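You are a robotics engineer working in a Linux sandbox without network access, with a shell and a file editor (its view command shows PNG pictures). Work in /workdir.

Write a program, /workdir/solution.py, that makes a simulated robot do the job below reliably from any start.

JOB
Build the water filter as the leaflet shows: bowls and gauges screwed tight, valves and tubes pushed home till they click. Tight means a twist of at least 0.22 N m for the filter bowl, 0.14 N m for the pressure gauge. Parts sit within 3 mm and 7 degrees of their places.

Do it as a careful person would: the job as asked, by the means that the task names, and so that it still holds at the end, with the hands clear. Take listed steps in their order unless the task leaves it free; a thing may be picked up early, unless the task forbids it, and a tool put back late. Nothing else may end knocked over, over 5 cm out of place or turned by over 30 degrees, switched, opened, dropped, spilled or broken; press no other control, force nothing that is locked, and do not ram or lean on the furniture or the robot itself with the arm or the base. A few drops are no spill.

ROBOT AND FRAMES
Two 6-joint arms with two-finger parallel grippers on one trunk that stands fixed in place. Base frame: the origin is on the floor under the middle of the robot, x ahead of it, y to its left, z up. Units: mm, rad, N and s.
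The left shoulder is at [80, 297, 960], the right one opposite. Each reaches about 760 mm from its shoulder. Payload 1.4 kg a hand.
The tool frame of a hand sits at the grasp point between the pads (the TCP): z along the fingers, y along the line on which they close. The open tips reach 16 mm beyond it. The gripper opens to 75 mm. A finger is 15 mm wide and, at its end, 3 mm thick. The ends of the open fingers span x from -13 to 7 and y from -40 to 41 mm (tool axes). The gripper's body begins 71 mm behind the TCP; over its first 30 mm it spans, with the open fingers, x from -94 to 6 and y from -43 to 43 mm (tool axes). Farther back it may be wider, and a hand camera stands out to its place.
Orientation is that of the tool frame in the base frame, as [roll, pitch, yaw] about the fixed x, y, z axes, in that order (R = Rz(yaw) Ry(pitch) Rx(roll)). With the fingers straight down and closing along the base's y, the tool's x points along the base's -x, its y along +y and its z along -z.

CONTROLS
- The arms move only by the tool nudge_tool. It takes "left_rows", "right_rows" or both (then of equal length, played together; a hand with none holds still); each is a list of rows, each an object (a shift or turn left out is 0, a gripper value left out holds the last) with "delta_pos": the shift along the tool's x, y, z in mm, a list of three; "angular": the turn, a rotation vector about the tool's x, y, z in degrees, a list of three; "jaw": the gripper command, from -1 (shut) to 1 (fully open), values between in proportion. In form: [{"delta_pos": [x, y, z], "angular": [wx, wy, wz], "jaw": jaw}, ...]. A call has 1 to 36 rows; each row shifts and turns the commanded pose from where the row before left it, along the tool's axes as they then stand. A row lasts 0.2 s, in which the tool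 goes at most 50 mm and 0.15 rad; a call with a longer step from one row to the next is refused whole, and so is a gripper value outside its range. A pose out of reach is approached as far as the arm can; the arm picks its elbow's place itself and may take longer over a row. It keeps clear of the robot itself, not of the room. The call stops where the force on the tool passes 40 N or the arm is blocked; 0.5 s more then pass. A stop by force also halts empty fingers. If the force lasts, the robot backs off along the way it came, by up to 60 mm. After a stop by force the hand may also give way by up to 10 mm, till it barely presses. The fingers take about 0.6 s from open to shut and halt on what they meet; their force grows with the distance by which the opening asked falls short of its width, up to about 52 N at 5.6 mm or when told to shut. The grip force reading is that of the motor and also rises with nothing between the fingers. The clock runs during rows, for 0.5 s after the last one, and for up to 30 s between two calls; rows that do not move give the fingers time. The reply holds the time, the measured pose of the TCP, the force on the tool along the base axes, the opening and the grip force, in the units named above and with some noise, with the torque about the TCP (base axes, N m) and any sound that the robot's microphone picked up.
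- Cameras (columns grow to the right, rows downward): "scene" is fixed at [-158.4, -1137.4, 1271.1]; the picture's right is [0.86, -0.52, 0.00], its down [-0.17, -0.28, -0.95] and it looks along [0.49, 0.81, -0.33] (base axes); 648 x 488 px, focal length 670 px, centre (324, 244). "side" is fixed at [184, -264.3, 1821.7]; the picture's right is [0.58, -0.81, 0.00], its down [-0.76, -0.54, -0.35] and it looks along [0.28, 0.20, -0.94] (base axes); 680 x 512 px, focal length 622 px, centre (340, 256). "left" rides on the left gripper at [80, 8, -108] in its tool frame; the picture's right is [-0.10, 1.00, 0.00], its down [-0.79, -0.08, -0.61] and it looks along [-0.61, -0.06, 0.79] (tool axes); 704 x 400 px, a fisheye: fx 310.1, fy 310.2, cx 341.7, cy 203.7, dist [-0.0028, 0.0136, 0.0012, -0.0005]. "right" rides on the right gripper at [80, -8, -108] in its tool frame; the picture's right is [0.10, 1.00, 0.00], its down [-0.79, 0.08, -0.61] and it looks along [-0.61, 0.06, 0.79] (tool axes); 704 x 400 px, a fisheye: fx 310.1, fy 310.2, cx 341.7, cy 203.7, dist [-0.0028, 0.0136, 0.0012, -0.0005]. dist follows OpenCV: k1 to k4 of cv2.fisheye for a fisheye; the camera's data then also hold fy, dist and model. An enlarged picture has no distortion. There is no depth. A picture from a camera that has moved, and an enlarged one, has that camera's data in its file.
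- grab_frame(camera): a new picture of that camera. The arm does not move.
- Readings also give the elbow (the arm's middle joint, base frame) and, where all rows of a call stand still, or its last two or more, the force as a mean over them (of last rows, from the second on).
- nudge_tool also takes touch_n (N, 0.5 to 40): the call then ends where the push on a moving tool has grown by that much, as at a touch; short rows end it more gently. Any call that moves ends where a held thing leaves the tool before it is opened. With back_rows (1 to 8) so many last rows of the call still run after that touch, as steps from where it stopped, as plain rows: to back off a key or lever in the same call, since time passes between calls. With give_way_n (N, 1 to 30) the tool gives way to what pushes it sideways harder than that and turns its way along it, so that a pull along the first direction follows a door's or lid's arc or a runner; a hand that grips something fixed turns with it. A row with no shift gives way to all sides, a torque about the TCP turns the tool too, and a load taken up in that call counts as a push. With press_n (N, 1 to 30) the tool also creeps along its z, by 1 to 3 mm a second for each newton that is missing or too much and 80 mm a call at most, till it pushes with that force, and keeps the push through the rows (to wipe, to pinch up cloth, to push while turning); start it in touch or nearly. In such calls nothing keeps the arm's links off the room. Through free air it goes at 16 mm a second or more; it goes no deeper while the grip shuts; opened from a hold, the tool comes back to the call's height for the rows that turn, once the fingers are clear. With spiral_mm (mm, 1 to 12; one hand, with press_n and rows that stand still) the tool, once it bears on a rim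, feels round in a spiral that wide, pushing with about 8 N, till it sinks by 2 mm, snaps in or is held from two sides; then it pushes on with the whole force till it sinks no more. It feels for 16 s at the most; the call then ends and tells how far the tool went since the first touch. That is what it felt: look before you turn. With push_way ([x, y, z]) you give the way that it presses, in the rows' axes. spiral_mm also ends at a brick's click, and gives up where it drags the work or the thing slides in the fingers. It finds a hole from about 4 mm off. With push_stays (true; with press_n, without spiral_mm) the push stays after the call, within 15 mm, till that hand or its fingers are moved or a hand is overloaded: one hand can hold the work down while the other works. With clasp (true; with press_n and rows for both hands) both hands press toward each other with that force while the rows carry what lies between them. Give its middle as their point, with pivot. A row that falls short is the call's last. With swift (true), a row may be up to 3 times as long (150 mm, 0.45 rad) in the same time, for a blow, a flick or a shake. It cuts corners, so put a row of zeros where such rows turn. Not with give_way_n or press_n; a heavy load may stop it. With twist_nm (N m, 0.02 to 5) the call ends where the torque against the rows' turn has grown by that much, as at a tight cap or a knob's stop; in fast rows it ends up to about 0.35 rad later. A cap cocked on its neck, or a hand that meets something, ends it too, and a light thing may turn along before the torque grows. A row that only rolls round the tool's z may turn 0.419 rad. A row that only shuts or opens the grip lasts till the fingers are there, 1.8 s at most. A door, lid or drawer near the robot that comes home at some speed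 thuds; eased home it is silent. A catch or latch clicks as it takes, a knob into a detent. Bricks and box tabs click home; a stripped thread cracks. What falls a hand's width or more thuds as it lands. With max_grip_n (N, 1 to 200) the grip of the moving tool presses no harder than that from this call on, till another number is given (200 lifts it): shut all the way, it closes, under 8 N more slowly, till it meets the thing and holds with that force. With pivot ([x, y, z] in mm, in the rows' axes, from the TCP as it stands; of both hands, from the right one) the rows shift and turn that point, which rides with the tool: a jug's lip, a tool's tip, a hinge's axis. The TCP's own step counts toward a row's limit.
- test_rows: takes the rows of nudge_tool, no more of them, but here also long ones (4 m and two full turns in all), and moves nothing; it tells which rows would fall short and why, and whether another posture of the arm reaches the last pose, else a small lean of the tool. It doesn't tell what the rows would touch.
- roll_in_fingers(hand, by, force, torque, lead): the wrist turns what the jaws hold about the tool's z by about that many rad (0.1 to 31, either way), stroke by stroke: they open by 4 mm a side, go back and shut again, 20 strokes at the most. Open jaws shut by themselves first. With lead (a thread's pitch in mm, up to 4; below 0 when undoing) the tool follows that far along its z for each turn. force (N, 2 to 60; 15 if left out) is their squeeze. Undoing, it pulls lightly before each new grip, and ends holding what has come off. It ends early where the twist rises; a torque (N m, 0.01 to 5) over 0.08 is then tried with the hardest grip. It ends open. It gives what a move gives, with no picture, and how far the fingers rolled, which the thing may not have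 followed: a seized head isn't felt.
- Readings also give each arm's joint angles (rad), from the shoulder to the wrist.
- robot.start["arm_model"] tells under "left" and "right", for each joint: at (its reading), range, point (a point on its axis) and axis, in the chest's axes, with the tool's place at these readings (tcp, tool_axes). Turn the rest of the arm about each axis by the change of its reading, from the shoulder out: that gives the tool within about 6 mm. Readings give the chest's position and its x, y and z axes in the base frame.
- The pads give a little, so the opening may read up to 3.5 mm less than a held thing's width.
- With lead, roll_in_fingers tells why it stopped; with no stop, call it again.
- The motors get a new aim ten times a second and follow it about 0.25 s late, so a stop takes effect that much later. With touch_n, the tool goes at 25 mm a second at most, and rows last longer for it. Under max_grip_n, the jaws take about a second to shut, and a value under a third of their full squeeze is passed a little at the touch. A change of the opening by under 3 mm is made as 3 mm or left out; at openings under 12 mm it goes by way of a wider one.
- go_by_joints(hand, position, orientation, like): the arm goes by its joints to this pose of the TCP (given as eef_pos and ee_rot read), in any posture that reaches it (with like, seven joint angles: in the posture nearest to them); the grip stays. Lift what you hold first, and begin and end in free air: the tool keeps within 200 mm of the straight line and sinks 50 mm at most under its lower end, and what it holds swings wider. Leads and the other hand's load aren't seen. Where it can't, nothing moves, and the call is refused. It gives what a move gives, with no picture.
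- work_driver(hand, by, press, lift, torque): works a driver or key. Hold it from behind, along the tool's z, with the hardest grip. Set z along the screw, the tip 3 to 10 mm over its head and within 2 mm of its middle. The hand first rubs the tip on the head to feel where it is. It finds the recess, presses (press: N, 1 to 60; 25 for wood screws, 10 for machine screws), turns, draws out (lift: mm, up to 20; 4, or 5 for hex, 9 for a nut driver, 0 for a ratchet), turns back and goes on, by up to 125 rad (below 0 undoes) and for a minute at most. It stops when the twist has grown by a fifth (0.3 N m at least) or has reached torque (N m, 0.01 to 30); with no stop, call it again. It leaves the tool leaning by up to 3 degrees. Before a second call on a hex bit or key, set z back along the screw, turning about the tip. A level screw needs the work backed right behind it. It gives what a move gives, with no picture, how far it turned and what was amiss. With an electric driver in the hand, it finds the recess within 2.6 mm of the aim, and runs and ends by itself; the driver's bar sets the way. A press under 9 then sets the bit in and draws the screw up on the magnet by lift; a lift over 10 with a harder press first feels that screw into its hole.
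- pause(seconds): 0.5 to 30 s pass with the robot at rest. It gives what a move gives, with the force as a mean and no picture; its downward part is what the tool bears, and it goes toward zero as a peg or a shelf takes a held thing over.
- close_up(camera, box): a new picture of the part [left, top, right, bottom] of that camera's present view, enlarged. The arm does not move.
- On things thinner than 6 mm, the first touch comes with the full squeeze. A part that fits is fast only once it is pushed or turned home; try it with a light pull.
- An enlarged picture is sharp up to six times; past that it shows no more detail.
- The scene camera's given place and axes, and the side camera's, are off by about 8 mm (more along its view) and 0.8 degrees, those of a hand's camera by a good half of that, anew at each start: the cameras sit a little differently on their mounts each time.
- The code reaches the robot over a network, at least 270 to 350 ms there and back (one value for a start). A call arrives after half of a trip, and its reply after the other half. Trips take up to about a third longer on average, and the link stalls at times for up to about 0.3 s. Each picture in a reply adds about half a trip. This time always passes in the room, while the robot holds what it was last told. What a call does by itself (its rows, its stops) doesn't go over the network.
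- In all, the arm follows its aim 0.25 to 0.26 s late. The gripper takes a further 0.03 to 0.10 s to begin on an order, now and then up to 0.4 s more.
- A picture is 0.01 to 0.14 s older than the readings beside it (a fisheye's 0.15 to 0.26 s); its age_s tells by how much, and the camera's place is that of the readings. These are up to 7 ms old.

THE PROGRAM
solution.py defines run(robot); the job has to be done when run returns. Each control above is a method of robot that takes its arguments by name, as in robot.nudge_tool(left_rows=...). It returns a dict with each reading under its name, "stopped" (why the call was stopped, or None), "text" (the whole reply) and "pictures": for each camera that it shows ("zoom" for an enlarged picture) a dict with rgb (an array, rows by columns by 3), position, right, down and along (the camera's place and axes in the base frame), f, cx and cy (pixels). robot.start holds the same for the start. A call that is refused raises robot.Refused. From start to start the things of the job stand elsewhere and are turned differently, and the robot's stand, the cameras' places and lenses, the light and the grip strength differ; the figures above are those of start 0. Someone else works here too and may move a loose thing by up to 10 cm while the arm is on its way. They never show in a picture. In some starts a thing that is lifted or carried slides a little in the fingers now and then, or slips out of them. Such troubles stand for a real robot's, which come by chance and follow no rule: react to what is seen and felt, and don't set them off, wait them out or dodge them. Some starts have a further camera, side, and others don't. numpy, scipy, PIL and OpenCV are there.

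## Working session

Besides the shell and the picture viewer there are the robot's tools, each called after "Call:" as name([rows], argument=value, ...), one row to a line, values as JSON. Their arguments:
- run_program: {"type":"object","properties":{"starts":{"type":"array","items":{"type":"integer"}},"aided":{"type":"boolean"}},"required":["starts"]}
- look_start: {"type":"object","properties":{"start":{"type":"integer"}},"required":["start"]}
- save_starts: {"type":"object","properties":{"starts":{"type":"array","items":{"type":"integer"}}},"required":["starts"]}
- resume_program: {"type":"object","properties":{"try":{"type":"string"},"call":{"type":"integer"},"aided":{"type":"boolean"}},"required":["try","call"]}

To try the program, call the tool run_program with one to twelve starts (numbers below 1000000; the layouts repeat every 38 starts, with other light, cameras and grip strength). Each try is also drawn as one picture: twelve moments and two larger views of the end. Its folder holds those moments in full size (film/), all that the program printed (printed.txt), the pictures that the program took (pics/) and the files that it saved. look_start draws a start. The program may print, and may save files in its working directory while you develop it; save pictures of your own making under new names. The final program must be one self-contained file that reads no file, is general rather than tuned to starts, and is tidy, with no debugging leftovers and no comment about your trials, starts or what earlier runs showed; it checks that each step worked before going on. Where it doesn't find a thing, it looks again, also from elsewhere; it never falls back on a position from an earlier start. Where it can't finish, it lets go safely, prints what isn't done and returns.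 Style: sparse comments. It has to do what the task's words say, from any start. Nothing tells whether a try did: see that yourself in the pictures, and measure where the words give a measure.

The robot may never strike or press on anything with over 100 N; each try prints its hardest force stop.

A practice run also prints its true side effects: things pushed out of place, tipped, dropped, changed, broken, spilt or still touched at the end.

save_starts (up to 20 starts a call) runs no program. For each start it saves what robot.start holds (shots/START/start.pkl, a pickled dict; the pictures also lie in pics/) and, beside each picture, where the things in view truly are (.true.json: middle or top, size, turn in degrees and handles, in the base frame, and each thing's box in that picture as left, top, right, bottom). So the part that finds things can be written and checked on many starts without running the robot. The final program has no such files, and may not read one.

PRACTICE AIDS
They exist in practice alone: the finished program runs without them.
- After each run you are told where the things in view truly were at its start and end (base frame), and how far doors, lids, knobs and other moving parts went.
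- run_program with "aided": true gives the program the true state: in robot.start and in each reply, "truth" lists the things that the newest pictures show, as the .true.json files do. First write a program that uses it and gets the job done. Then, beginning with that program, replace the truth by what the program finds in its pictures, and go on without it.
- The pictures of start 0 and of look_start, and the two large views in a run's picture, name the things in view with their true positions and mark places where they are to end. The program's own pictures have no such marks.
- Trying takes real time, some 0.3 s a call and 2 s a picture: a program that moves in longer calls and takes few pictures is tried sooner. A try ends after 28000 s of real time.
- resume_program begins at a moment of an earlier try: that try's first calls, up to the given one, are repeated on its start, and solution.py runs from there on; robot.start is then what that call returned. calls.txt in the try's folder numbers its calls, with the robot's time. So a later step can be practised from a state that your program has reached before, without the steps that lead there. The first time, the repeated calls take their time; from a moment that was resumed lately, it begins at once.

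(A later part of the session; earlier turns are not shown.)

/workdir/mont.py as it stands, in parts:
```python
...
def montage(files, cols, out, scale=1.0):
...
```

```bash
cd /workdir; cat dev/p1_vision.py
```

```text
# ---------------------------------------------------------------- shapes

# log(red / green), log(blue / green), log(brightness)
PAINT = {k: np.array(v) for k, v in dict(
    white=(0, 0, 5.25), steel=(0, 0.02, 4.6), grey=(-0.01, 0.04, 4.9), dark=(0.05, -0.05, 3.3), bench=(0.2, -0.23, 4.55),
    wood=(0.16, -0.27, 4.9), blue=(-0.25, 0.45, 4.15), azure=(-0.42, 0.6, 4.35), red=(1.05, -0.15, 4.1),
    rubber=(0.82, -0.17, 4.4), green=(-0.66, -0.48, 3.9), copper=(0.53, -0.57, 4.25), brass=(0.2, -0.61, 4.6),
    glass=(-0.04, 0.08, 4.35), case=(0.12, -0.19, 4.2), nut=(0.36, -0.95, 3.9),
    paper=(0.03, -0.04, 4.8), any=(0.08, -0.09, 4.6)).items()}
WEIGHT, SHADE, FAINT = np.array([1, 1, 0.25], np.float32), (0.1, -0.05), 0.2


class Rod:
    """A cylinder or ring along z; seen tells how plainly its edges show."""

    def __init__(self, r, z0, z1, paint, at=(0, 0), bore=0.0, seen=1):
        self.r, self.z0, self.z1, self.bore, self.seen = r, z0, z1, bore, seen
        self.at, self.paint = np.array([*at, 0.0]), PAINT[paint]
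        self.middle, self.radius = self.at + Z * (z0 + z1) / 2, np.hypot(r, (z1 - z0) / 2)

    def hit(self, eye, rays):
        o = eye - self.at
        a = rays[:, 0] ** 2 + rays[:, 1] ** 2 + 1e-12
        mid = -(rays[:, :2] @ o[:2]) / a
        miss = o[:2] @ o[:2] - a * mid ** 2
        half = np.sqrt(np.maximum(self.r ** 2 - miss, 0) / a)
        ends = (np.array([[self.z0], [self.z1]]) - o[2]) / (rays[:, 2] + 1e-12)
        near, far = np.maximum(mid - half, ends.min(0)), np.minimum(mid + half, ends.max(0))
        if self.bore:
            half = np.sqrt(np.maximum(self.bore ** 2 - miss, 0) / a)
            near = np.where(abs(near - mid) < half, mid + half, near)
        return np.where((near < far) & (near > 0), near, np.inf)

    def outline(self, eye, step):
        """Points on edges that may show, with their tangents and outward directions."""
        parts = []
        for r, side in ((self.r, 1), (self.bore, -1)):
            if r:
                a = np.linspace(0, 2 * np.pi, int(np.clip(6.3 * r / step, 16, 72)), endpoint=False)
                out = np.c_[np.cos(a), np.sin(a), 0 * a]
                parts += [np.c_[self.at + r * out + z * Z, np.cross(Z, out), side * out] for z in (self.z0, self.z1)]
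        o, length = eye - self.at, self.z1 - self.z0
        if norm(o[:2]) > self.r and length > 3:
            n = int(np.clip(length / step, 4, 30))
            z = self.z0 + (np.arange(n)[:, None] + 0.5) / n * length
            for side in (1, -1):
                a = np.arctan2(o[1], o[0]) + side * np.arccos(self.r / norm(o[:2]))
                out = np.array([np.cos(a), np.sin(a), 0])
                parts.append(np.c_[self.at + self.r * out + z * Z, np.tile(np.r_[Z, out], (n, 1))])
        return np.vstack(parts)

    def gap(self, p):
        a = np.hypot(p[..., 0] - self.at[0], p[..., 1] - self.at[1]) - self.r
        b = np.maximum(self.z0 - p[..., 2], p[..., 2] - self.z1)
        return np.hypot(np.maximum(a, 0), np.maximum(b, 0)) + np.minimum(np.maximum(a, b), 0)


class Block:
    """A convex solid given by its corners."""

    def __init__(self, corners, paint, seen=1):
        c = self.corners = np.array(corners, float)
        hull = ConvexHull(c)
        self.planes = np.unique(hull.equations.round(5), axis=0)
        self.paint, self.seen, self.edges = PAINT[paint], seen, []
        self.middle = c.mean(0)
        self.radius = norm(c - self.middle).max()
        for i, others in enumerate(hull.neighbors):
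            for k, j in enumerate(others):
                m, n = hull.equations[[i, j], :3]
                if i < j and m @ n < 0.9999:
                    self.edges.append((*c[np.delete(hull.simplices[i], k)], m, n))

    def hit(self, eye, rays):
        rate = rays @ self.planes[:, :3].T + 1e-12
        t = -(self.planes @ np.r_[eye, 1]) / rate
        near, far = np.where(rate < 0, t, -np.inf).max(1), np.where(rate > 0, t, np.inf).min(1)
        return np.where((near < far) & (near > 0), near, np.inf)

    def outline(self, eye, step):
        parts = [np.zeros((0, 9))]
        for a, b, m, n in self.edges:
            if ((eye - a) @ m) * ((eye - a) @ n) < 0:
                k = int(np.clip(norm(b - a) / step, 2, 40))
                u = (np.arange(k)[:, None] + 0.5) / k
                parts.append(np.c_[a + u * (b - a), np.tile(np.r_[unit(b - a), m + n], (k, 1))])
        return np.vstack(parts)

    def gap(self, p):
        return (p @ self.planes[:, :3].T + self.planes[:, 3]).max(-1)


def box(x, y, z, paint, seen=1):
    return Block(list(itertools.product(x, y, z)), paint, seen)


class Body:
    """Solids that share one pose; the hull is what must not be touched."""

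    def __init__(self, solids, T=None, hull=None):
        self.solids, self.T, self.hull = solids, T, hull or solids
        self.middle = np.mean([s.middle for s in self.hull], 0)
        self.radius = max(norm(s.middle - self.middle) + s.radius for s in self.hull)

    def at(self, T):
        return Body(self.solids, T, self.hull)

    @property
    def centre(self):
        return apply(self.T, self.middle)

    def gap(self, points):
        p = apply(inv(self.T), points)
        return np.min([s.gap(p) for s in self.hull], 0)


def cast(eye, rays, bodies, ground='bench'):
    """Distance and paint of what each ray meets first, and whether it passes through glass."""
    depth = np.where(rays[:, 2] < 0, (-5 - eye[2]) / np.minimum(rays[:, 2], -1e-6), 1e6)
    end = eye + rays * depth[:, None]
    inside = (end[:, :1] > BENCH_X[0]) & (end[:, :1] < BENCH_X[1]) & (abs(end[:, 1:2]) < BENCH_Y[1])
    paint, glass, depth = np.where(inside, PAINT[ground], PAINT['any']), np.full(len(rays), np.inf), depth + 30
    for body in bodies:
        v = body.centre - eye
        some = np.flatnonzero(v @ v - (rays @ v) ** 2 < body.radius ** 2)
        if len(some):
            o, d = apply(inv(body.T), eye), rays[some] @ body.T[:3, :3]
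            for solid in body.solids:
                t = solid.hit(o, d)
                if solid.paint is PAINT['glass']:
                    glass[some] = np.minimum(glass[some], t)
                else:
                    nearer = t < depth[some]
                    depth[some[nearer]], paint[some[nearer]] = t[nearer], solid.paint
    return depth, paint, glass < depth


# ---------------------------------------------------------------- seeing

def tint(rgb):
    v = np.log(rgb + np.float32(8))
    return np.stack([v[..., 0] - v[..., 1], v[..., 2] - v[..., 1], (v[..., 0] + v[..., 1] + v[..., 2]) / 3], -1)


def sample(image, uv):
    uv = np.ascontiguousarray(uv, np.float32)
    return cv2.remap(image, uv, None, cv2.INTER_LINEAR, borderMode=cv2.BORDER_REPLICATE)


def hue_miss(seen, paint):
    """Squared distance of tints from a paint, whose colour may fade in the shade."""
    a, b = (seen[..., k] - paint[..., k] for k in (0, 1))
    u, v = (SHADE[k] - paint[..., k] for k in (0, 1))
    fade = np.clip((a * u + b * v) / (u * u + v * v), 0, np.clip(paint[..., 2] - seen[..., 2], 0, 0.65))
    return (a - fade * u) ** 2 + (b - fade * v) ** 2


def leeway(paint):
    """Strong colours vary more, and so does the hue of a dark one."""
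    return 0.25 * norm(paint[..., :2]) + 0.12 * (paint[..., 2] < 3.6)


def likeness(inner, outer, paint, behind):
    """How well (0 to 1) the tints on both sides of an edge fit the expected ones."""
    want, got = ((paint - behind) * WEIGHT).astype(np.float32), (inner - outer) * WEIGHT
    along = np.einsum('...i,...i->...', got, want)
    size = np.sqrt(np.einsum('...i,...i->...', got, got)) + 1e-6
    full, slack = norm(want), (0.14 + 1.2 * leeway(paint)) ** 2
    # between like paints any step will do
    way = np.where(full < FAINT, 0.7, np.clip(along / (full * size + 1e-9), 0, 1))
    return way * np.minimum(size / (0.55 * np.maximum(full, 0.06)), 1) * np.exp(-hue_miss(inner, paint) / (2 * slack))


def closeness(seen, paint):
    """How well (0 to 1) tints suit a paint."""
    slack = 0.09 + leeway(paint)
    return np.exp(-hue_miss(seen, paint) / (2 * slack ** 2) - (seen[..., 2] - paint[..., 2]) ** 2 / 0.9).astype(np.float32)


class Fit:
    """A pose change about a pivot, the share and number of edge points that agree, and its information."""

    def __init__(self, step=np.zeros(6), share=0.0, count=0, info=np.zeros((6, 6)), pull=np.zeros(6)):
        self.step, self.share, self.count, self.info, self.pull = step, share, count, info, pull
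        self.strain = step @ (pull - info @ step)


class View:
    """An undistorted picture and the pose of its camera."""

    def __init__(self, picture, T, balance=1.0, ground='bench'):
        self.ground, self.contrast = ground, FAINT
        self.f, self.centre, self.T = picture['f'], np.array([picture['cx'], picture['cy']]), T
        self.rgb, self.balance = cv2.GaussianBlur(picture['rgb'].astype(np.float32), (0, 0), 0.8), 1.0
        self.size = np.array(self.rgb.shape[1::-1])
        self.recolour(balance)

    def recolour(self, gains):
        self.rgb, self.balance = self.rgb * np.float32(gains), self.balance * gains
        self.tint = tint(self.rgb)

    def pixel(self, points):
        p = apply(inv(self.T), points)
        return self.centre + self.f * p[..., :2] / np.maximum(p[..., 2:], 1.0)

    def shows(self, uv, border=4):
        return np.all((uv > border) & (uv < self.size - 1 - border), -1)

    def rays(self, uv):
        d = (np.asarray(uv, float) - self.centre) / self.f
        return unit(np.concatenate([d, np.ones_like(d[..., :1])], -1) @ self.T[:3, :3].T)

    def on_level(self, uv, z):
        d = self.rays(uv)
        return self.T[:3, 3] + d * (z - self.T[2, 3]) / np.minimum(d[..., 2:], -1e-3)

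    def edges(self, bodies, others, spacing=6):
        """The bodies' visible edges: points, outward directions, their paint and the paint behind."""
        eye, rows = self.T[:3, 3], [np.zeros((0, 13))]
        for body in bodies:
            o, R = apply(inv(body.T), eye), body.T[:3, :3]
            for solid in body.solids:
                if solid.seen:
                    e = solid.outline(o, spacing * norm(o - solid.middle) / self.f)
                    rows.append(np.c_[apply(body.T, e[:, :3]), e[:, 3:6] @ R.T, e[:, 6:] @ R.T,
                                      np.tile([*solid.paint, solid.seen], (len(e), 1))])
        rows = np.vstack(rows)
        points, tangent, out, paint, seen = np.split(rows[self.shows(self.pixel(rows[:, :3]))], [3, 6, 9, 12], 1)
        far = norm(points - eye)
        side = unit(np.cross(points - eye, tangent))
        side *= np.sign(np.sum(side * out, 1))[:, None]
        beside = points + side * np.maximum(0.5, 1.5 * far / self.f)[:, None]
        rays = unit(np.vstack([beside, points - 0.002 * side]) - eye)
        depth, behind, veiled = cast(eye, rays, [*bodies, *others], self.ground)
        depth, behind, veiled = depth.reshape(2, -1), behind[:len(points)], veiled.reshape(2, -1, 1)
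        behind = np.where(veiled[0], 0.3 * behind + 0.7 * PAINT['glass'], behind)
        keep = (depth[0] > far - 4) & (depth[1] > far - 3) & ~veiled[1, :, 0] & (norm((paint - behind) * WEIGHT * seen) > self.contrast)
        return points[keep], side[keep], paint[keep], behind[keep]

    def flow(self, points, pivot):
        """Pixel motion of points for small pose changes about the pivot."""
        R = self.T[:3, :3]
        p = (points - self.T[:3, 3]) @ R
        A = (R.T[:2] - p[:, :2, None] / p[:, 2, None, None] * R.T[2]) * (self.f / p[:, 2, None, None])
        return np.concatenate([A, np.cross((points - pivot)[:, None], A)], 2)

    def match(self, uv, normal, paint, behind, width):
        inner, outer = sample(self.tint, uv - width * normal), sample(self.tint, uv + width * normal)
        return likeness(inner, outer, paint, behind) * self.shows(uv, 1)

    def search(self, bodies, others, pivot, prior):
        """A coarse pose change, found by sampling the prior and narrowing down."""
        points, side, paint, behind = self.edges(bodies, others)
        if len(points) < 10:
            return np.zeros(6)
        rng = np.random.default_rng(0)
        some = rng.permutation(len(points))[:160]
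        points, side, paint, behind = points[some], side[some], paint[some], behind[some]
        uv, J = self.pixel(points), self.flow(points, pivot)
        normal = unit(self.pixel(points + 0.1 * side) - uv)
        root = np.linalg.cholesky(prior + 1e-12 * np.eye(6))
        reach = np.sqrt(np.mean(np.sum((J @ root) ** 2, 2)))
        best, scale, count = np.zeros((1, 6)), 1.2, 2500
        while True:
            tries = np.vstack([best, best[rng.integers(len(best), size=count)]
                               + scale * rng.standard_normal((count, 6)) @ root.T])
            at = uv + (tries @ J.reshape(-1, 6).T).reshape(len(tries), -1, 2)
            score = self.match(at, normal, paint, behind, np.clip(0.4 * reach * scale, 2.5, 10)).mean(1)
            score -= 0.002 * np.sum(np.linalg.solve(root, tries.T) ** 2, 0)
            best, scale, count = tries[np.argsort(-score)[:12]], scale * 0.55, 600
            if reach * scale < 1.5:
                return best[0]

    def offsets(self, points, side, paint, behind, reach):
        """How far (pixels, outward) the picture's edges lie from the expected ones, and how alike they are."""
        uv = self.pixel(points)
        normal = unit(self.pixel(points + 0.1 * side) - uv)
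        s = np.arange(-reach - 4, reach + 4.1)
        line, along = uv[:, None] + s[:, None] * normal[:, None], normal[:, None, ::-1] * [1, -1]
        rgb = sum(sample(self.rgb, line + k * along) for k in (-1, 0, 1)) / 3
        t = tint(rgb)
        like = likeness(t[:, 1:-7], t[:, 7:-1], paint[:, None], behind[:, None])
        slope = rgb[:, 2:] - rgb[:, :-2]
        sharp = norm((t[:, 5:-3] - t[:, 3:-5]) * WEIGHT)
        k = np.argmax(like ** 2 * np.sqrt(sharp) * np.exp(-0.5 * (s[4:-4] / reach) ** 2), 1)
        i = np.arange(len(k))
        near = k[:, None] + np.arange(7)
        rise = np.einsum('nkc,nc->nk', slope[i[:, None], near], rgb[i, k + 7] - rgb[i, k + 1])
        rise = np.maximum(rise - 0.35 * rise.max(1, keepdims=True), 0) + 1e-9
        return np.sum(rise * s[near + 1], 1) / rise.sum(1), like[i, k], normal

    def agreement(self, body, others):
        """How many of the body's edge points should show, and how many do."""
        edges = self.edges([body], others, 3)
        if len(edges[0]) == 0:
            return 0, 0.0
        off, like, _ = self.offsets(*edges, 4)
        return len(off), np.sum(np.minimum(2 * like, 1) * np.exp(-off ** 2 / 6))

    def cover(self, body, others):
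        """What share of the body is in view, and how well the colours there suit it."""
        eye, u = self.T[:3, 3], np.linspace(-1, 1, 44)
        ahead = unit(body.centre - eye)
        side = unit(np.cross(ahead, self.T[:3, 1]))
        points = body.centre + body.radius * np.c_[*grid(u, u)] @ [side, np.cross(ahead, side)]
        rays, uv = unit(points - eye), self.pixel(points)
        (own, paint, glass), bare = cast(eye, rays, [body]), cast(eye, rays, [])[0]
        depth, _, veiled = cast(eye, rays, others)
        whole = (own < bare) & ~glass
        shown = whole & (own < depth + 3) & ~veiled & self.shows(uv)
        if shown.sum() < 10:
            return 0.0, 0.0
        return shown.sum() / whole.sum(), np.minimum(1.5 * closeness(sample(self.tint, uv[None, shown])[0], paint[shown]), 1).mean()

    def unexplained(self, bodies):
        """Where (0 to 1) the picture shows something else than these bodies."""
        seen = self.tint[2::4, 2::4]
        v, u = grid(*(2 + 4.0 * np.arange(n) for n in seen.shape[:2]))
        eye, rays = self.T[:3, 3], self.rays(np.c_[u, v])
        depth, paint, _ = cast(eye, rays, bodies)
        known = (depth < cast(eye, rays, [])[0]) * np.minimum(2 * closeness(seen.reshape(-1, 3), paint), 1)
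        return cv2.resize(1 - cv2.dilate(known.reshape(seen.shape[:2]), np.ones((3, 3))), tuple(self.size))

    def fit(self, bodies, others, pivot, prior):
        """The common pose change that lays the bodies' edges onto the picture's."""
        d = self.search(bodies, others, pivot, prior)
        stiff = inv(prior + 1e-12 * np.eye(6))
        for reach in (9, 6, 4, 3):
            change = motion(d, pivot)
            points, side, paint, behind = self.edges([b.at(change @ b.T) for b in bodies], others)
            if len(points) < 10:
                return Fit()
            off, like, normal = self.offsets(points, side, paint, behind, reach)
            J = np.einsum('ni,nij->nj', normal, self.flow(points, pivot + d[:3]))
            step, swell = np.zeros(6), 0.0
            for soft in np.maximum(reach * np.array([0.6, 0.4, 0.25, 0.2]), 0.7):
                w = (like > 0.25) * like / (1 + ((off - J @ step - swell) / soft) ** 2) ** 2 / 2.0
                # all edges may also seem a little swollen or shrunk
                share = w / (w.sum() + 1 / 0.3 ** 2)
                A = w[:, None] * J - np.outer(share, w @ J)
                step = np.linalg.solve(A.T @ J + stiff, A.T @ off - stiff @ d)
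                swell = share @ (off - J @ step)
            d = d + step
        good = (abs(off - J @ step - swell) < 1.3 + 0.2 * self.f / norm(points - self.T[:3, 3])) & (like > 0.35)
        return Fit(d, good.mean(), int(good.sum()), A.T @ J, (A.T @ J + stiff) @ d)
```

```bash
cd /workdir; cat dev/p3_things.py; cat dev/show.py; cat mont.py
```

```text
# ---------------------------------------------------------------- the things, in the manifold's frame (z = 0 on the bench)

DECK, NECK_TOP, NOZZLE_TOP, STUB_TOP, STUD_TOP = 30.0, 49.4, 64.5, 49.7, 40.8
NECKS = [(8.5, 80), (8.5, 0), (8.5, -80)]
STUDS = [(29.2, 148), (29.2, -148)]
STUBS = [(-32.7, 148), (-32.7, -148)]

MANIFOLD = Body([box((-55, 55), (-175, 175), (4, DECK), 'white', 0), box((-57.3, 57.3), (-179.5, 179.5), (1, 4), 'steel')]
                + [box((-12, 12), (y, y * 203 / 175), (0, 7), 'steel', 0) for y in (175, -175)]
                + [Rod(20.7, DECK, NECK_TOP, 'white', p) for p in NECKS]
                + [Rod(5.6, NECK_TOP, NOZZLE_TOP - 1.2, 'blue', p) for p in NECKS]
                + [Rod(6.08, DECK, STUB_TOP, 'copper', p) for p in STUBS]
                + [Rod(4.86, DECK, STUD_TOP - 2, 'brass', p) for p in STUDS], np.eye(4))
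LEAFLET = Body([Block([(x, y, z) for y in (-210, 210) for x, z in ((0, 0), (150, 261), (152, 260), (3, 0))], 'white')], None,
               [Block([(x, y, z) for y in (-214, 214) for x, z in ((-4, 0), (148, 265), (205, 265), (205, 0))], 'white')])
WALL = Body([], np.eye(4), [box((BENCH_X[1], 400), (-900, 900), (0, 900), 'any')])
STAND = [box((-150, 40), (-100, 100), (700, 1400), 'any'), box((-150, 190), (-470, 470), (600, 850), 'any'),
         *(Rod(55, 850, 1000, 'any', (60, y)) for y in (300, -300))]
RACK = Body([box((-21, 21), (-124, 124), (0, 5), 'wood', 0)]
            + [box((7 * s, 14.5 * s), (-124, 124), (4, 12), 'wood', 0) for s in (1, -1)])
STUMP = Body([Rod(17, 0, 20, 'wood', seen=0)])
HOLDER = Body([box((-50, 50), (-17, 17), (0, 20), 'wood', 0)])


def level(x, y):
    """The height of the bench, or of the manifold's deck, at a place."""
    return DECK * ((abs(x) < 55) & (abs(y) < 175))


HEADINGS = np.arange(24) * 15 * DEG


class Kind(Body):
    """A sort of part, standing on its z = 0 end.

    rests: poses in which it can be found, the usual one first; probes: (x, y, z, toward the eye, sideways, weight, paint) to spot it by;
    grips: (height, width, tilts in degrees, how far the grasp point stays short of the axis).
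    """

    def __init__(self, name, solids, hull, rests, probes, grips, force=200.0, round=True):
        super().__init__(solids, None, hull)
        self.name, self.rests, self.probes, self.force, self.round = name, rests, probes, force, round
        self.height = max(s.z1 for s in self.hull if isinstance(s, Rod))
        grips = np.array([(h, w, t * DEG, b) for h, w, tilts, b in grips for t in tilts])
        self.levels, self.widths, self.tilts, short = grips.T
        self.grasps = shift(z=self.levels[:, None]) @ aim(HEADINGS, self.tilts[:, None]) @ shift(z=-short[:, None])


def lying(radius, height, roll=0.0, tilt=90.0):
    return shift(z=radius) @ ry(tilt * DEG) @ rz(roll * DEG) @ shift(z=-height / 2)


def disc(r, z, paint, weight=1.0):
    return [(r * np.cos(a), r * np.sin(a), z, 0, 0, weight, paint) for a in np.arange(6) * 60 * DEG]


def flank(r, heights, paint):
    return [(0, 0, z, *probe, paint) for z in heights for probe in ((r, 0, 1), (0, r + 7, -0.4), (0, -r - 7, -0.4))]


def cartridge(name, paint):
    solids = [Rod(17.5, 0, 5.5, 'grey', seen=9), Rod(17.5, 5.5, 80, paint, seen=9), Rod(17.5, 80, 85, 'grey', seen=9),
              Rod(8.75, 84, 85.1, paint)]
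    return Kind(name, solids, [Rod(17.5, 0, 85, paint)], [shift(), lying(17.5, 85)],
                flank(17.5, (15, 30, 45, 60, 72), paint) + disc(13, 85, 'grey'),
                [(68, 35, range(-60, 91, 10), 2), (55, 35, range(-90, 91, 15), 2)])


def valve(name, paint):
    solids = [Rod(13, 0, 18, paint), Rod(13, 18, 30, 'nut'), Rod(13, 30, 48, paint),
              box((-20.2, -17), (-3.4, 3.4), (12.2, 37.8), paint)]
    return Kind(name, solids, [Rod(13, 0, 48, paint), box((-20.5, -12), (-3.6, 3.6), (12, 38), paint)],
                [lying(13, 48, -120), lying(13, 48, 120), shift()], flank(13, (5, 13, 35, 43), paint) + flank(13, [24], 'nut'),
                [(38, 26, range(-60, 71, 10), 5), (42, 26, [*range(-60, 71, 5), -90, 90], 11), (8, 26, range(110, 251, 20), 11)], round=False)


def tube(name, paint):
    return Kind(name, [Rod(6.2, 0, 75, paint)], None, [shift(z=4), lying(6.3, 75)], flank(6.2, (28, 40, 52, 64, 72), paint),
                [(62, 12.5, range(-60, 91, 10), 3), (48, 12.5, range(0, 91, 10), 3), (55, 12.5, range(-70, 91, 20), 11),
                 (55, 12.5, (70, 80, 100, 110), 13), (55, 12.5, (60, 120, 130, 140, 150), 15.5)])


GASKET = Kind('gasket', [Rod(28, 0, 6, 'rubber', bore=21.9)], None, [shift(z=12), shift()], disc(25, 6, 'rubber') + disc(11, 6, 'rubber', -0.7),
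              [(3, 56, range(0, 51, 5), 10), (11, 56, range(10, 51, 10), 8)], force=6.0)
CARTRIDGES = [cartridge('sediment cartridge', 'paper'), cartridge('carbon cartridge', 'dark'),
              cartridge('polishing cartridge', 'green')]
BOWL = Kind('bowl', [Rod(28, 0, 15.7, 'blue', bore=22.2), Rod(24, 15.7, 103.5, 'glass', seen=0), Rod(25.9, 103.5, 107.8, 'blue'),
                     Rod(16.9, 107.8, 127, 'blue')],
            [Rod(28, 0, 15.7, 'blue'), Rod(26, 15.7, 108.5, 'blue'), Rod(17, 108.5, 127, 'blue')], [lying(27, 127), shift()],
            flank(28, (4, 12), 'blue') + flank(17, (114, 123), 'blue') + flank(22, (40, 60, 80), 'glass'),
            [(124, 34, range(-90, 91, 10), 8), (88, 52, range(-100, 101, 10), 3), (64, 52, range(-150, 151, 15), 11),
             (8, 56, range(100, 261, 10), 8)])
GAUGE = Kind('gauge', [Rod(12.2, 0, 14, 'nut'), Rod(19.1, 14.4, 33.5, 'case', seen=9), Rod(20, 15.5, 32.5, 'case', seen=9),
                       Rod(19.1, 33.55, 33.6, 'steel', seen=9), Rod(17.65, 33.95, 34, 'white', seen=9)],
             [Rod(13, 0, 14, 'nut'), Rod(20, 14, 34, 'case')],
             [shift(), lying(20, 34), lying(17.9, 34, tilt=59), shift(z=34) @ rx(np.pi)],
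             disc(9, 34, 'white') + disc(27, 34, 'white', -0.7) + flank(12, (3, 7, 11), 'nut'),
             [(26, 40, range(-50, 66, 5), 8), (23, 40, range(75, 301, 15), 8), (19, 40, range(110, 251, 10), 11)])
VALVES = [valve('inlet valve', 'red'), valve('outlet valve', 'azure')]
TUBES = [tube('inlet tube', 'red'), tube('outlet tube', 'azure')]


class Part(Body):
    """One loose part; T is None while its place is not known; home is how it last rested, taken and gripped how it lay in the hand."""

    def __init__(self, kind):
        super().__init__(kind.solids, None, kind.hull)
        self.kind, self.home, self.taken, self.gripped = kind, kind.rests[0], None, None
        self.doubt, self.sure = 0.0, kind.round
        self.fallen = self.fast = self.fitted = False


# ---------------------------------------------------------------- the hand

# z, back edge x, inner and outer y beyond the half opening
FINGER = np.array([(16, -5.8, 0, 2.6), (-10.5, -25.8, 0, 7.2), (-55, -72, 4.7, 25.5)])
FRONT = 6.5


@functools.lru_cache(8)
def hand_body(gap):
    def section(z, back, inner, outer):
        return [(FRONT, inner, z), (FRONT, outer, z), (back, inner, z), (back, inner + 2, z)]
    fingers = [Block((np.array(section(*a) + section(*b)) + Y * gap / 2) * [1, s, 1], 'dark')
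               for s in (1, -1) for a, b in zip(FINGER, FINGER[1:])]
    return Body(fingers + [box((-94, 6), (-55, 55), (-100, -56), 'dark', 0)])


@functools.lru_cache(32)
def hand_balls(gap, side):
    """Balls (x, y, z, radius) in the tool frame that cover the hand and its camera."""
    balls = []
    for z in (16, 10, 3, -4, -10.5, -22, -33, -44, -55):
        back, inner, outer = (np.interp(-z, -FINGER[:, 0], FINGER[:, k]) for k in (1, 2, 3))
        across = np.linspace(FRONT, back, min(int((FRONT - back) / 8) + 2, 5))
        balls += [(x, s * (gap / 2 + y), z, 0) for x in across for y in (inner, outer) for s in (1, -1)]
    balls += [(x, s * (gap / 2 + 25), z, 1) for x in np.linspace(-95, FRONT, 9) for z in (-56, -68) for s in (1, -1)]
    balls += [(x, y, -74, 18) for x in (-79, -56, -32, -9) for y in (-36, -12, 12, 36)]
    balls += [(-44, 0, z, 42) for z in (-105, -135, -165)] + [(-85, 0, -166, 36)]
    return np.array(balls + [(80, 8 * side, -108, 21), (88, 8 * side, -119, 21), (45, 0, -108, 14), (15, 0, -105, 18)])


@functools.cache
def part_balls(kind):
    """Points on a part's hull."""
    rings = [(s.r * np.cos(a), s.r * np.sin(a), z, 0) for s in kind.hull if isinstance(s, Rod)
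             for z in np.linspace(s.z0, s.z1, int((s.z1 - s.z0) / 25) + 2) for a in np.arange(8) * 45 * DEG]
    return np.array(rings + [(*c, 0) for s in kind.hull if isinstance(s, Block) for c in s.corners])


def clearance(centres, radii, bodies, floor=0.0, far=25.0):
    """For each row of ball centres, the least distance to the bodies and the floor (at most far)."""
    points, size = centres.reshape(-1, 3), np.broadcast_to(radii, centres.shape[:-1]).ravel()
    gap = np.minimum(points[:, 2] - floor - size, far)
    square, largest = np.einsum('ij,ij->i', points, points), size.max(initial=0)
    for body in bodies:
        c = body.centre
        near = np.flatnonzero(square - 2 * points @ c + c @ c < (body.radius + far + largest) ** 2)
        if len(near):
            gap[near] = np.minimum(gap[near], body.gap(points[near]) - size[near])
    return gap.reshape(centres.shape[:-1]).min(-1)


import sys,pickle,glob,cv2,numpy as np
sys.path.insert(0,'/workdir')
from mont import montage
# show.py RUN cols scale ids...   (an id picks the last picture at or before that call; suffix r = raw)
def load(f):
    d=pickle.load(open(f,'rb')); d['pic']['rgb']=cv2.imdecode(d['jpg'],1)[:,:,::-1].copy(); return d
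def files(run): return sorted(glob.glob(glob.glob(f'/workdir/runs/{run}*')[0]+'/rec/*.pkl'))
if __name__=='__main__':
    ims=[]
    for a in sys.argv[4:]:
        run,a=a.split(':') if ':' in a else (sys.argv[1],a)
        f=[f for f in files(run) if int(f[-8:-4])<=int(a.rstrip('r'))][-1]; d=load(f)
        im=np.clip(d['pic']['rgb']*np.float32(d['balance'])*1.15,0,255).astype(np.uint8)[:,:,::-1].copy()
        if not a.endswith('r'):
            best={}
            for x in d['fits']:
                if x[0] not in best or x[1]>best[x[0]][1] or x[0]=='manifold': best[x[0]]=x
            for k,(name,share,count,uv,ok) in enumerate(best.values()):
                for p,o in zip(uv,ok): cv2.circle(im,tuple(int(x) for x in np.round(p*16)),22,(0,255,0) if o else (255,0,255),-1,cv2.LINE_AA,4)
                cv2.putText(im,f'{name} {share:.2f} {count}',(5,55+22*k),0,0.65,(0,255,255),2)
        cv2.putText(im,f'{d["n"]} {d["hand"]}',(5,28),0,0.9,(0,255,255),2); ims.append(im)
    montage(ims,int(sys.argv[2]),'/tmp/m.png',float(sys.argv[3]))
import sys, cv2, numpy as np
def montage(files, cols, out, scale=1.0):
    ims=[cv2.imread(f) if isinstance(f,str) else f for f in files]
    ims=[i for i in ims if i is not None]
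    ims=[cv2.resize(i,None,fx=scale,fy=scale,interpolation=cv2.INTER_AREA if scale<1 else cv2.INTER_CUBIC) for i in ims]
    h=max(i.shape[0] for i in ims); w=max(i.shape[1] for i in ims)
    rows=(len(ims)+cols-1)//cols
    M=np.zeros((rows*h,cols*w,3),np.uint8)
    for k,i in enumerate(ims):
        M[k//cols*h:k//cols*h+i.shape[0],k%cols*w:k%cols*w+i.shape[1]]=i
    cv2.imwrite(out,M)
if __name__=='__main__':
    montage(sys.argv[4:],int(sys.argv[2]),sys.argv[1],float(sys.argv[3]))
```

```bash
cd /workdir; grep close_up runs/081_start30/calls.txt | head -70 | awk '{printf "%s(%s) ", $1, $2}'; echo; python - <<'E'
import glob,cv2,sys
sys.path.insert(0,'/workdir')
from mont import montage
fs=sorted(glob.glob('runs/081_start30/pics/*_zoom.png'))
ims=[]
for f in fs[16:56]:
    im=cv2.imread(f); cv2.putText(im,f.split('/')[-1][:3],(5,50),0,1.8,(0,255,255),3); ims.append(im)
montage(ims,8,'/tmp/m.png',0.33)
E
```

```text
3(6.3) 5(10.4) 7(14.1) 9(18.2) 11(21.3) 13(24.0) 15(28.3) 16(29.0) 19(38.4) 21(42.2) 23(46.3) 25(50.4) 27(54.9) 29(57.8) 31(61.2) 32(62.0) 35(71.7) 36(72.5) 37(73.3) 38(74.1) 39(75.6) 40(76.6) 41(78.1) 42(79.4) 43(80.0) 44(80.7) 46(84.3) 47(86.4) 49(89.7) 52(99.0) 53(100.3) 54(101.3) 55(102.1) 56(102.7) 58(106.1) 59(107.3) 60(108.3) 62(112.1) 65(120.4) 67(124.4) 69(128.2) 70(129.0) 73(137.1) 75(142.2) 77(147.0) 80(156.0) 82(160.2) 84(164.4) 87(173.0) 89(177.2) 90(178.2) 92(181.5) 95(190.4) 97(195.8) 99(199.3) 102(207.9) 103(208.9) 104(209.5) 106(213.1) 108(216.6) 109(217.5) 110(218.2) 113(228.3) 116(238.2) 118(241.4) 130(268.8) 131(269.5) 134(274.4) 139(281.3) 142(293.0) 
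```

View /tmp/m.png

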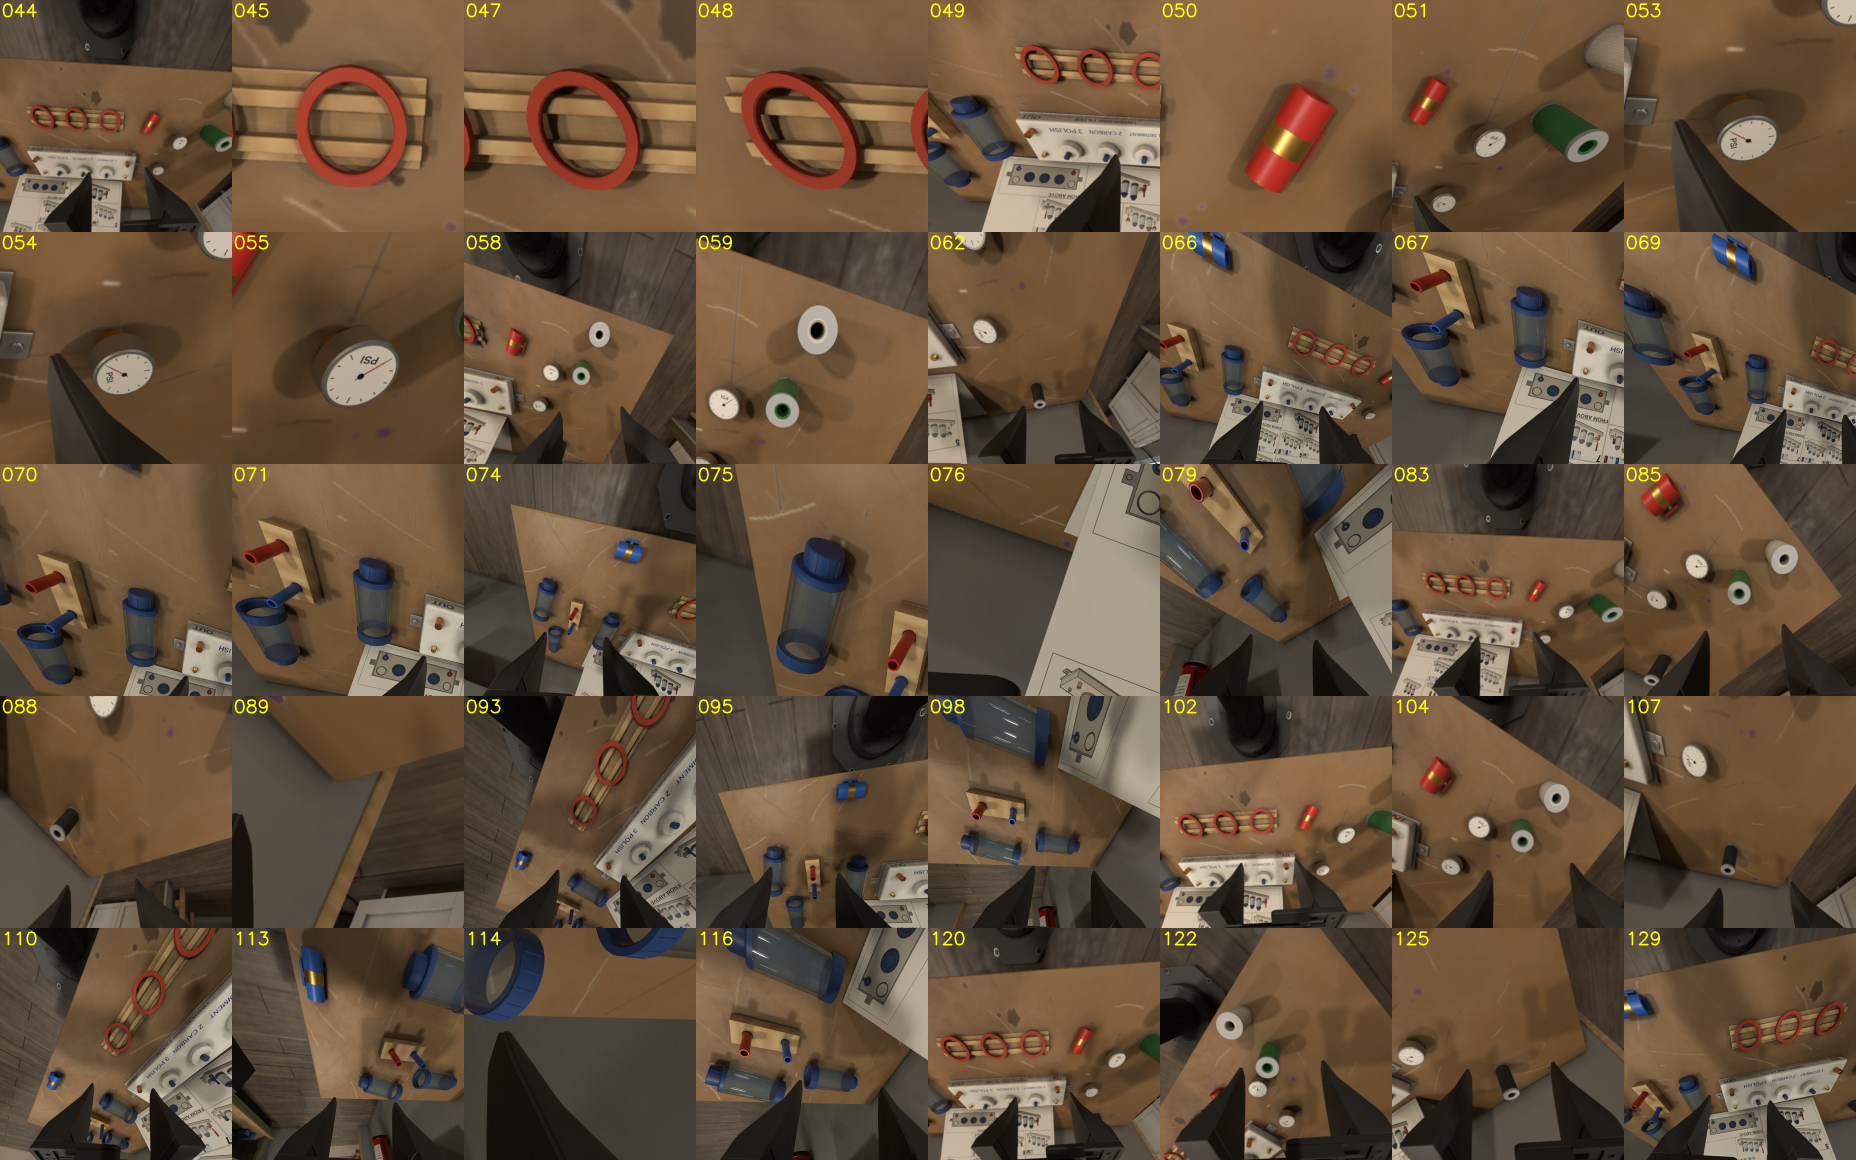

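```bash
cd /workdir; cat dev/p7_hand.py; cat dev/dv.py
```

```text
# ---------------------------------------------------------------- handling

class Hands(Bench):
    """Takes parts, carries them and puts them down."""

    def refresh(self, arm, part):
        """Looks at a part and its neighbours from above. Returns whether all are where they were."""
        near = [p for p in self.parts if p.T is not None and not p.fitted and norm(p.centre - part.centre) < 170]
        before = [p.centre for p in near]
        self.face(arm, part.centre, 250)
        view = arm.look(corners(part.centre, 150))
        self.review(arm, view)
        for p in sorted(near, key=lambda p: p is part):
            if p.T is not None:
                p.doubt = 3.0
                self.see(arm, view, p, [p.T], 0.6, 0.7)
        return all(p.T is not None and norm(p.centre - c) < 6 for p, c in zip(near, before))

    def come_to(self, arm, part, grasp, gap):
        """Looks at the part from just before a grasp, and brings the open fingers round it."""
        back = shift(z=-STANDOFF)
        self.use(arm)
        self.travel(arm, arm.joints(part.T @ grasp @ back), gap)
        part.home = part.T
        for part.doubt in (4.0, 1.5, 1.0):
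            arm.settle(part.T @ grasp @ back, 3.0)
            view = arm.look(corners(part.centre, 1.1 * part.radius + 12))
            if not self.see(arm, view, part, [part.T], 0.36):
                part.T = None
            if part.T is None or norm(between(part.home, part.T)[3:]) > 20 * DEG:
                raise Trouble(f'the {part.kind.name} is not as it was')
            if part.doubt < 4 and norm(between(arm.T, part.T @ grasp @ back)[:3]) < 5:
                break
        self.reach_in(arm, part.T @ grasp)

    def draw_in(self, part):
        """Draws a part that lies too far out, or too close to something, to a better place. It is then to be looked for anew."""
        for arm in sorted(self.arms, key=lambda a: norm(part.centre - a.base(a.x)[:3, 3])):
            hold = Planner(self, part).pinch(arm)
            if hold:
                self.come_to(arm, part, *hold)
                along, down = Planner(self, part).drag(arm)
                arm.grip(7.0)
                start = arm.T
                if arm.gap > 5 and not (arm.line(shift(z=3) @ start, 2.0) or arm.line(along @ start, 6.0)):
                    arm.line(down @ start, 4.0, free=False)
                part.T = arm.T @ inv(start) @ part.T
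                arm.relax()
                self.back_off(arm)
                break
        part.home, part.T, part.fallen = part.T, None, part.fallen or not hold

    def take(self, arm, part, grip, heading):
        kind = part.kind
        self.come_to(arm, part, rz(heading) @ kind.grasps[grip, 0], min(kind.widths[grip] + SPARE, OPEN))
        arm.grip(kind.force)
        arm.load, part.home, part.T = (part, inv(arm.T) @ part.T), part.T, None
        part.gripped = part.taken = arm.load[1]
        if not kind.widths[grip] * (0.5 if kind is GASKET else 0.95) - 4 < arm.gap < kind.widths[grip] + 4:
            arm.load = None
            raise Trouble(f'the fingers missed the {kind.name}')
        if not self.at_neck(arm):
            self.lift(arm, self.held(arm)[2, 3] + 20)
            self.check_grip(arm)

    def lift(self, arm, least=0.0):
        """Raises the held part straight up, clear of the manifold's fittings. One that will not come is let go."""
        part, (x, y, z) = arm.load[0], self.held(arm)[:3, 3]
        clear = (100 + 50 * (part.kind is BOWL)) * (MANIFOLD.gap([x, y, 10]) < 0)
        top, loose = max(clear, least), not clear and part.kind not in TUBES
        if z < top:
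            # a stretched arm sags under its load, so a small rise tells only of a part in a fitting
            part.fast = bool(arm.line(shift(z=30) @ arm.T, free=loose) or not loose and self.held(arm)[2, 3] < z + 13)
            if part.fast:
                self.let_go(arm)
                raise Trouble(f'the {part.kind.name} does not come up')
        if self.held(arm)[2, 3] < top:
            arm.line(shift(z=top + 4 - self.held(arm)[2, 3]) @ arm.T)

    def reach_in(self, arm, goal):
        arm.settle(goal @ shift(z=-14), 2.0)
        arm.settle(goal, 1.2)

    def held(self, arm):
        return arm.T @ arm.load[1]

    def squashed(self, arm):
        return arm.load[0].kind is GASKET and arm.gap < 51

    def at_neck(self, arm):
        """Whether the hand holds a ring that has sprung round on a neck; lifted far off it, it drops."""
        x, y, z = self.held(arm)[:3, 3]
        return arm.load[0].kind is GASKET and not self.squashed(arm) and norm(np.subtract(NECKS, (x, y))).min() < 20 and z < 66

    def look_held(self, arm, extra=()):
        return arm.look(np.vstack([apply(self.held(arm), part_balls(arm.load[0].kind)[:, :3]), corners(arm.T[:3, 3], 50), *extra]))

    def see_held(self, arm, view, prior=None, least=10):
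        """Corrects how the part lies in the fingers. Every fit starts from how it was gripped, lest errors add up."""
        part, pivot = arm.load[0], arm.T[:3, 3]
        view.T, view.contrast = arm.camera(arm.x), 0.01
        if prior is None:
            prior = spread([2, 0.5, 2], [1, 6, 1], arm.T) if part.kind is GASKET else spread([0.8, 0.5, 0.8], [1, 1, 1], arm.T)
        T = arm.T @ part.gripped
        fit = view.fit([part.at(T)], self.bodies() + arm.own()[:1], pivot, spun(prior, part.kind, T))
        if fit.share < 0.4 + 0.015 * norm(fit.step[:3]) or fit.count < least or self.squashed(arm):
            return 0.0
        if part.kind is not GAUGE or norm(fit.step[:3]) > 2:
            arm.load = part, inv(arm.T) @ motion(fit.step, pivot) @ T
        return fit.share

    def measure_grip(self, arm):
        """Finds out, where the held part shows all round, whether it has slid. Returns whether it was seen."""
        if self.squashed(arm):
            return False
        part, view = arm.load[0], self.look_held(arm)
        close = self.see_held(arm, view, None if part.kind is GASKET else spread([1.5, 1, 1.5], [1.2, 2.5, 1.2], arm.T))
        load = arm.load
        wide = close < 0.9 and self.see_held(arm, view, spread([5, 1, 5], [2, 9, 2], arm.T), 20) > max(close + 0.1, 0.55)
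        arm.load = arm.load if wide else load
        part.gripped = arm.load[1]
        return bool(close or wide)

    def check_grip(self, arm):
        self.measure_grip(arm)
        part, now = arm.load
        if norm((inv(now) - inv(part.taken))[:3, 3]) > 6.5:
            raise Trouble(f'the {part.kind.name} has slid in the fingers')

    def let_go(self, arm):
        """Opens the fingers a little and backs them off."""
        arm.relax()
        part = arm.load[0]
        part.T, arm.load = self.held(arm), None
        arm.relax(min(max(arm.gap, part.kind.widths.min()) + SPARE, OPEN))
        arm.line(arm.T @ shift(z=-STANDOFF))

    def bring(self, arm, T):
        """Carries the held part to a pose, or a little above it if that leaves more room."""
        q = arm.joints(shift(z=[0, 8, 16]) @ T @ inv(arm.load[1]))
        self.travel(arm, q[np.argmax(self.room(arm, q) + 200 * np.minimum(slack(q), 0.1))])

    def lower(self, arm, goal, height):
        """Takes the held part's lower end straight to a height above its goal."""
        return arm.line(shift(*(goal[:3, 3] + height * Z - self.held(arm)[:3, 3])) @ arm.T, 4.0, free=False)

    def put_down(self, arm, T):
        part = arm.load[0]
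        self.bring(arm, shift(z=30) @ T)
        self.measure_grip(arm)
        # a part that has slid unseen meets the bench early
        with contextlib.suppress(HeldBack):
            arm.settle(shift(z=8) @ T @ inv(arm.load[1]), 1.5)
            self.lower(arm, T, -3)
        self.let_go(arm)
        part.T = part.home = shift(*(part.centre - apply(T, part.middle))[:2]) @ T
        part.fallen = False

    def look_over(self, arm, at):
        """Looks at the held part and the manifold round a place, and corrects what is known of both."""
        view = self.look_held(arm, [[(0, np.clip(at[1] + y, -180, 180), DECK) for y in (-120, 120)], corners(at, 60)])
        self.fix(arm, view, at)
        return self.see_held(arm, view)

    def align(self, arm, goal, tolerance=4.0, rise=9.0):
        """Brings the held part to a pose over the manifold."""
        for _ in range(6):
            arm.settle(goal @ inv(arm.load[1]), tolerance, arm.load[1][:3, 3], rise)
            before = self.held(arm)
            seen = self.look_over(arm, goal[:3, 3] - 20 * Z) or self.measure_grip(arm)
            miss = between(self.held(arm), goal)
            if seen and norm(between(before, self.held(arm))[:3]) < 2 and norm(miss[:2]) < tolerance + 0.5 and norm(miss[3:]) < 3 * DEG:
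                return
        if not seen or norm(miss[:2]) > 5:
            raise Trouble('the part could not be lined up')


import glob, os, pickle, sys, time
_here=os.path.dirname(os.path.abspath(__file__))
for _f in sorted(glob.glob(_here+'/p[0-9]*.py')):
    exec(compile(open(_f).read(),_f,'exec'))
sys.path.insert(0,_here+'/..')
from mont import montage
np.set_printoptions(suppress=True,precision=2,linewidth=170)
def camT(p):
    T=np.eye(4); T[:3,:3]=Rotation.from_matrix(np.array([p['right'],p['down'],p['along']]).T).as_matrix(); T[:3,3]=p['position']; return T
def draw(view,bodies,others=(),im=None,label=None):
    im=np.clip(view.rgb[:,:,::-1],0,255).astype(np.uint8).copy() if im is None else im
    P,s,a,b=view.edges(bodies,others)
    if len(P):
        off,like,n=view.offsets(P,s,a,b,3)
        for uv,o,l in zip(view.pixel(P),off,like):
            cv2.circle(im,tuple(int(x) for x in np.round(uv*16)),20,(0,255,0) if abs(o)<1.5 and l>0.35 else (255,0,255),-1,cv2.LINE_AA,4)
    if label is not None: cv2.putText(im,str(label),(5,25),0,0.8,(0,255,255),2)
    return im
```

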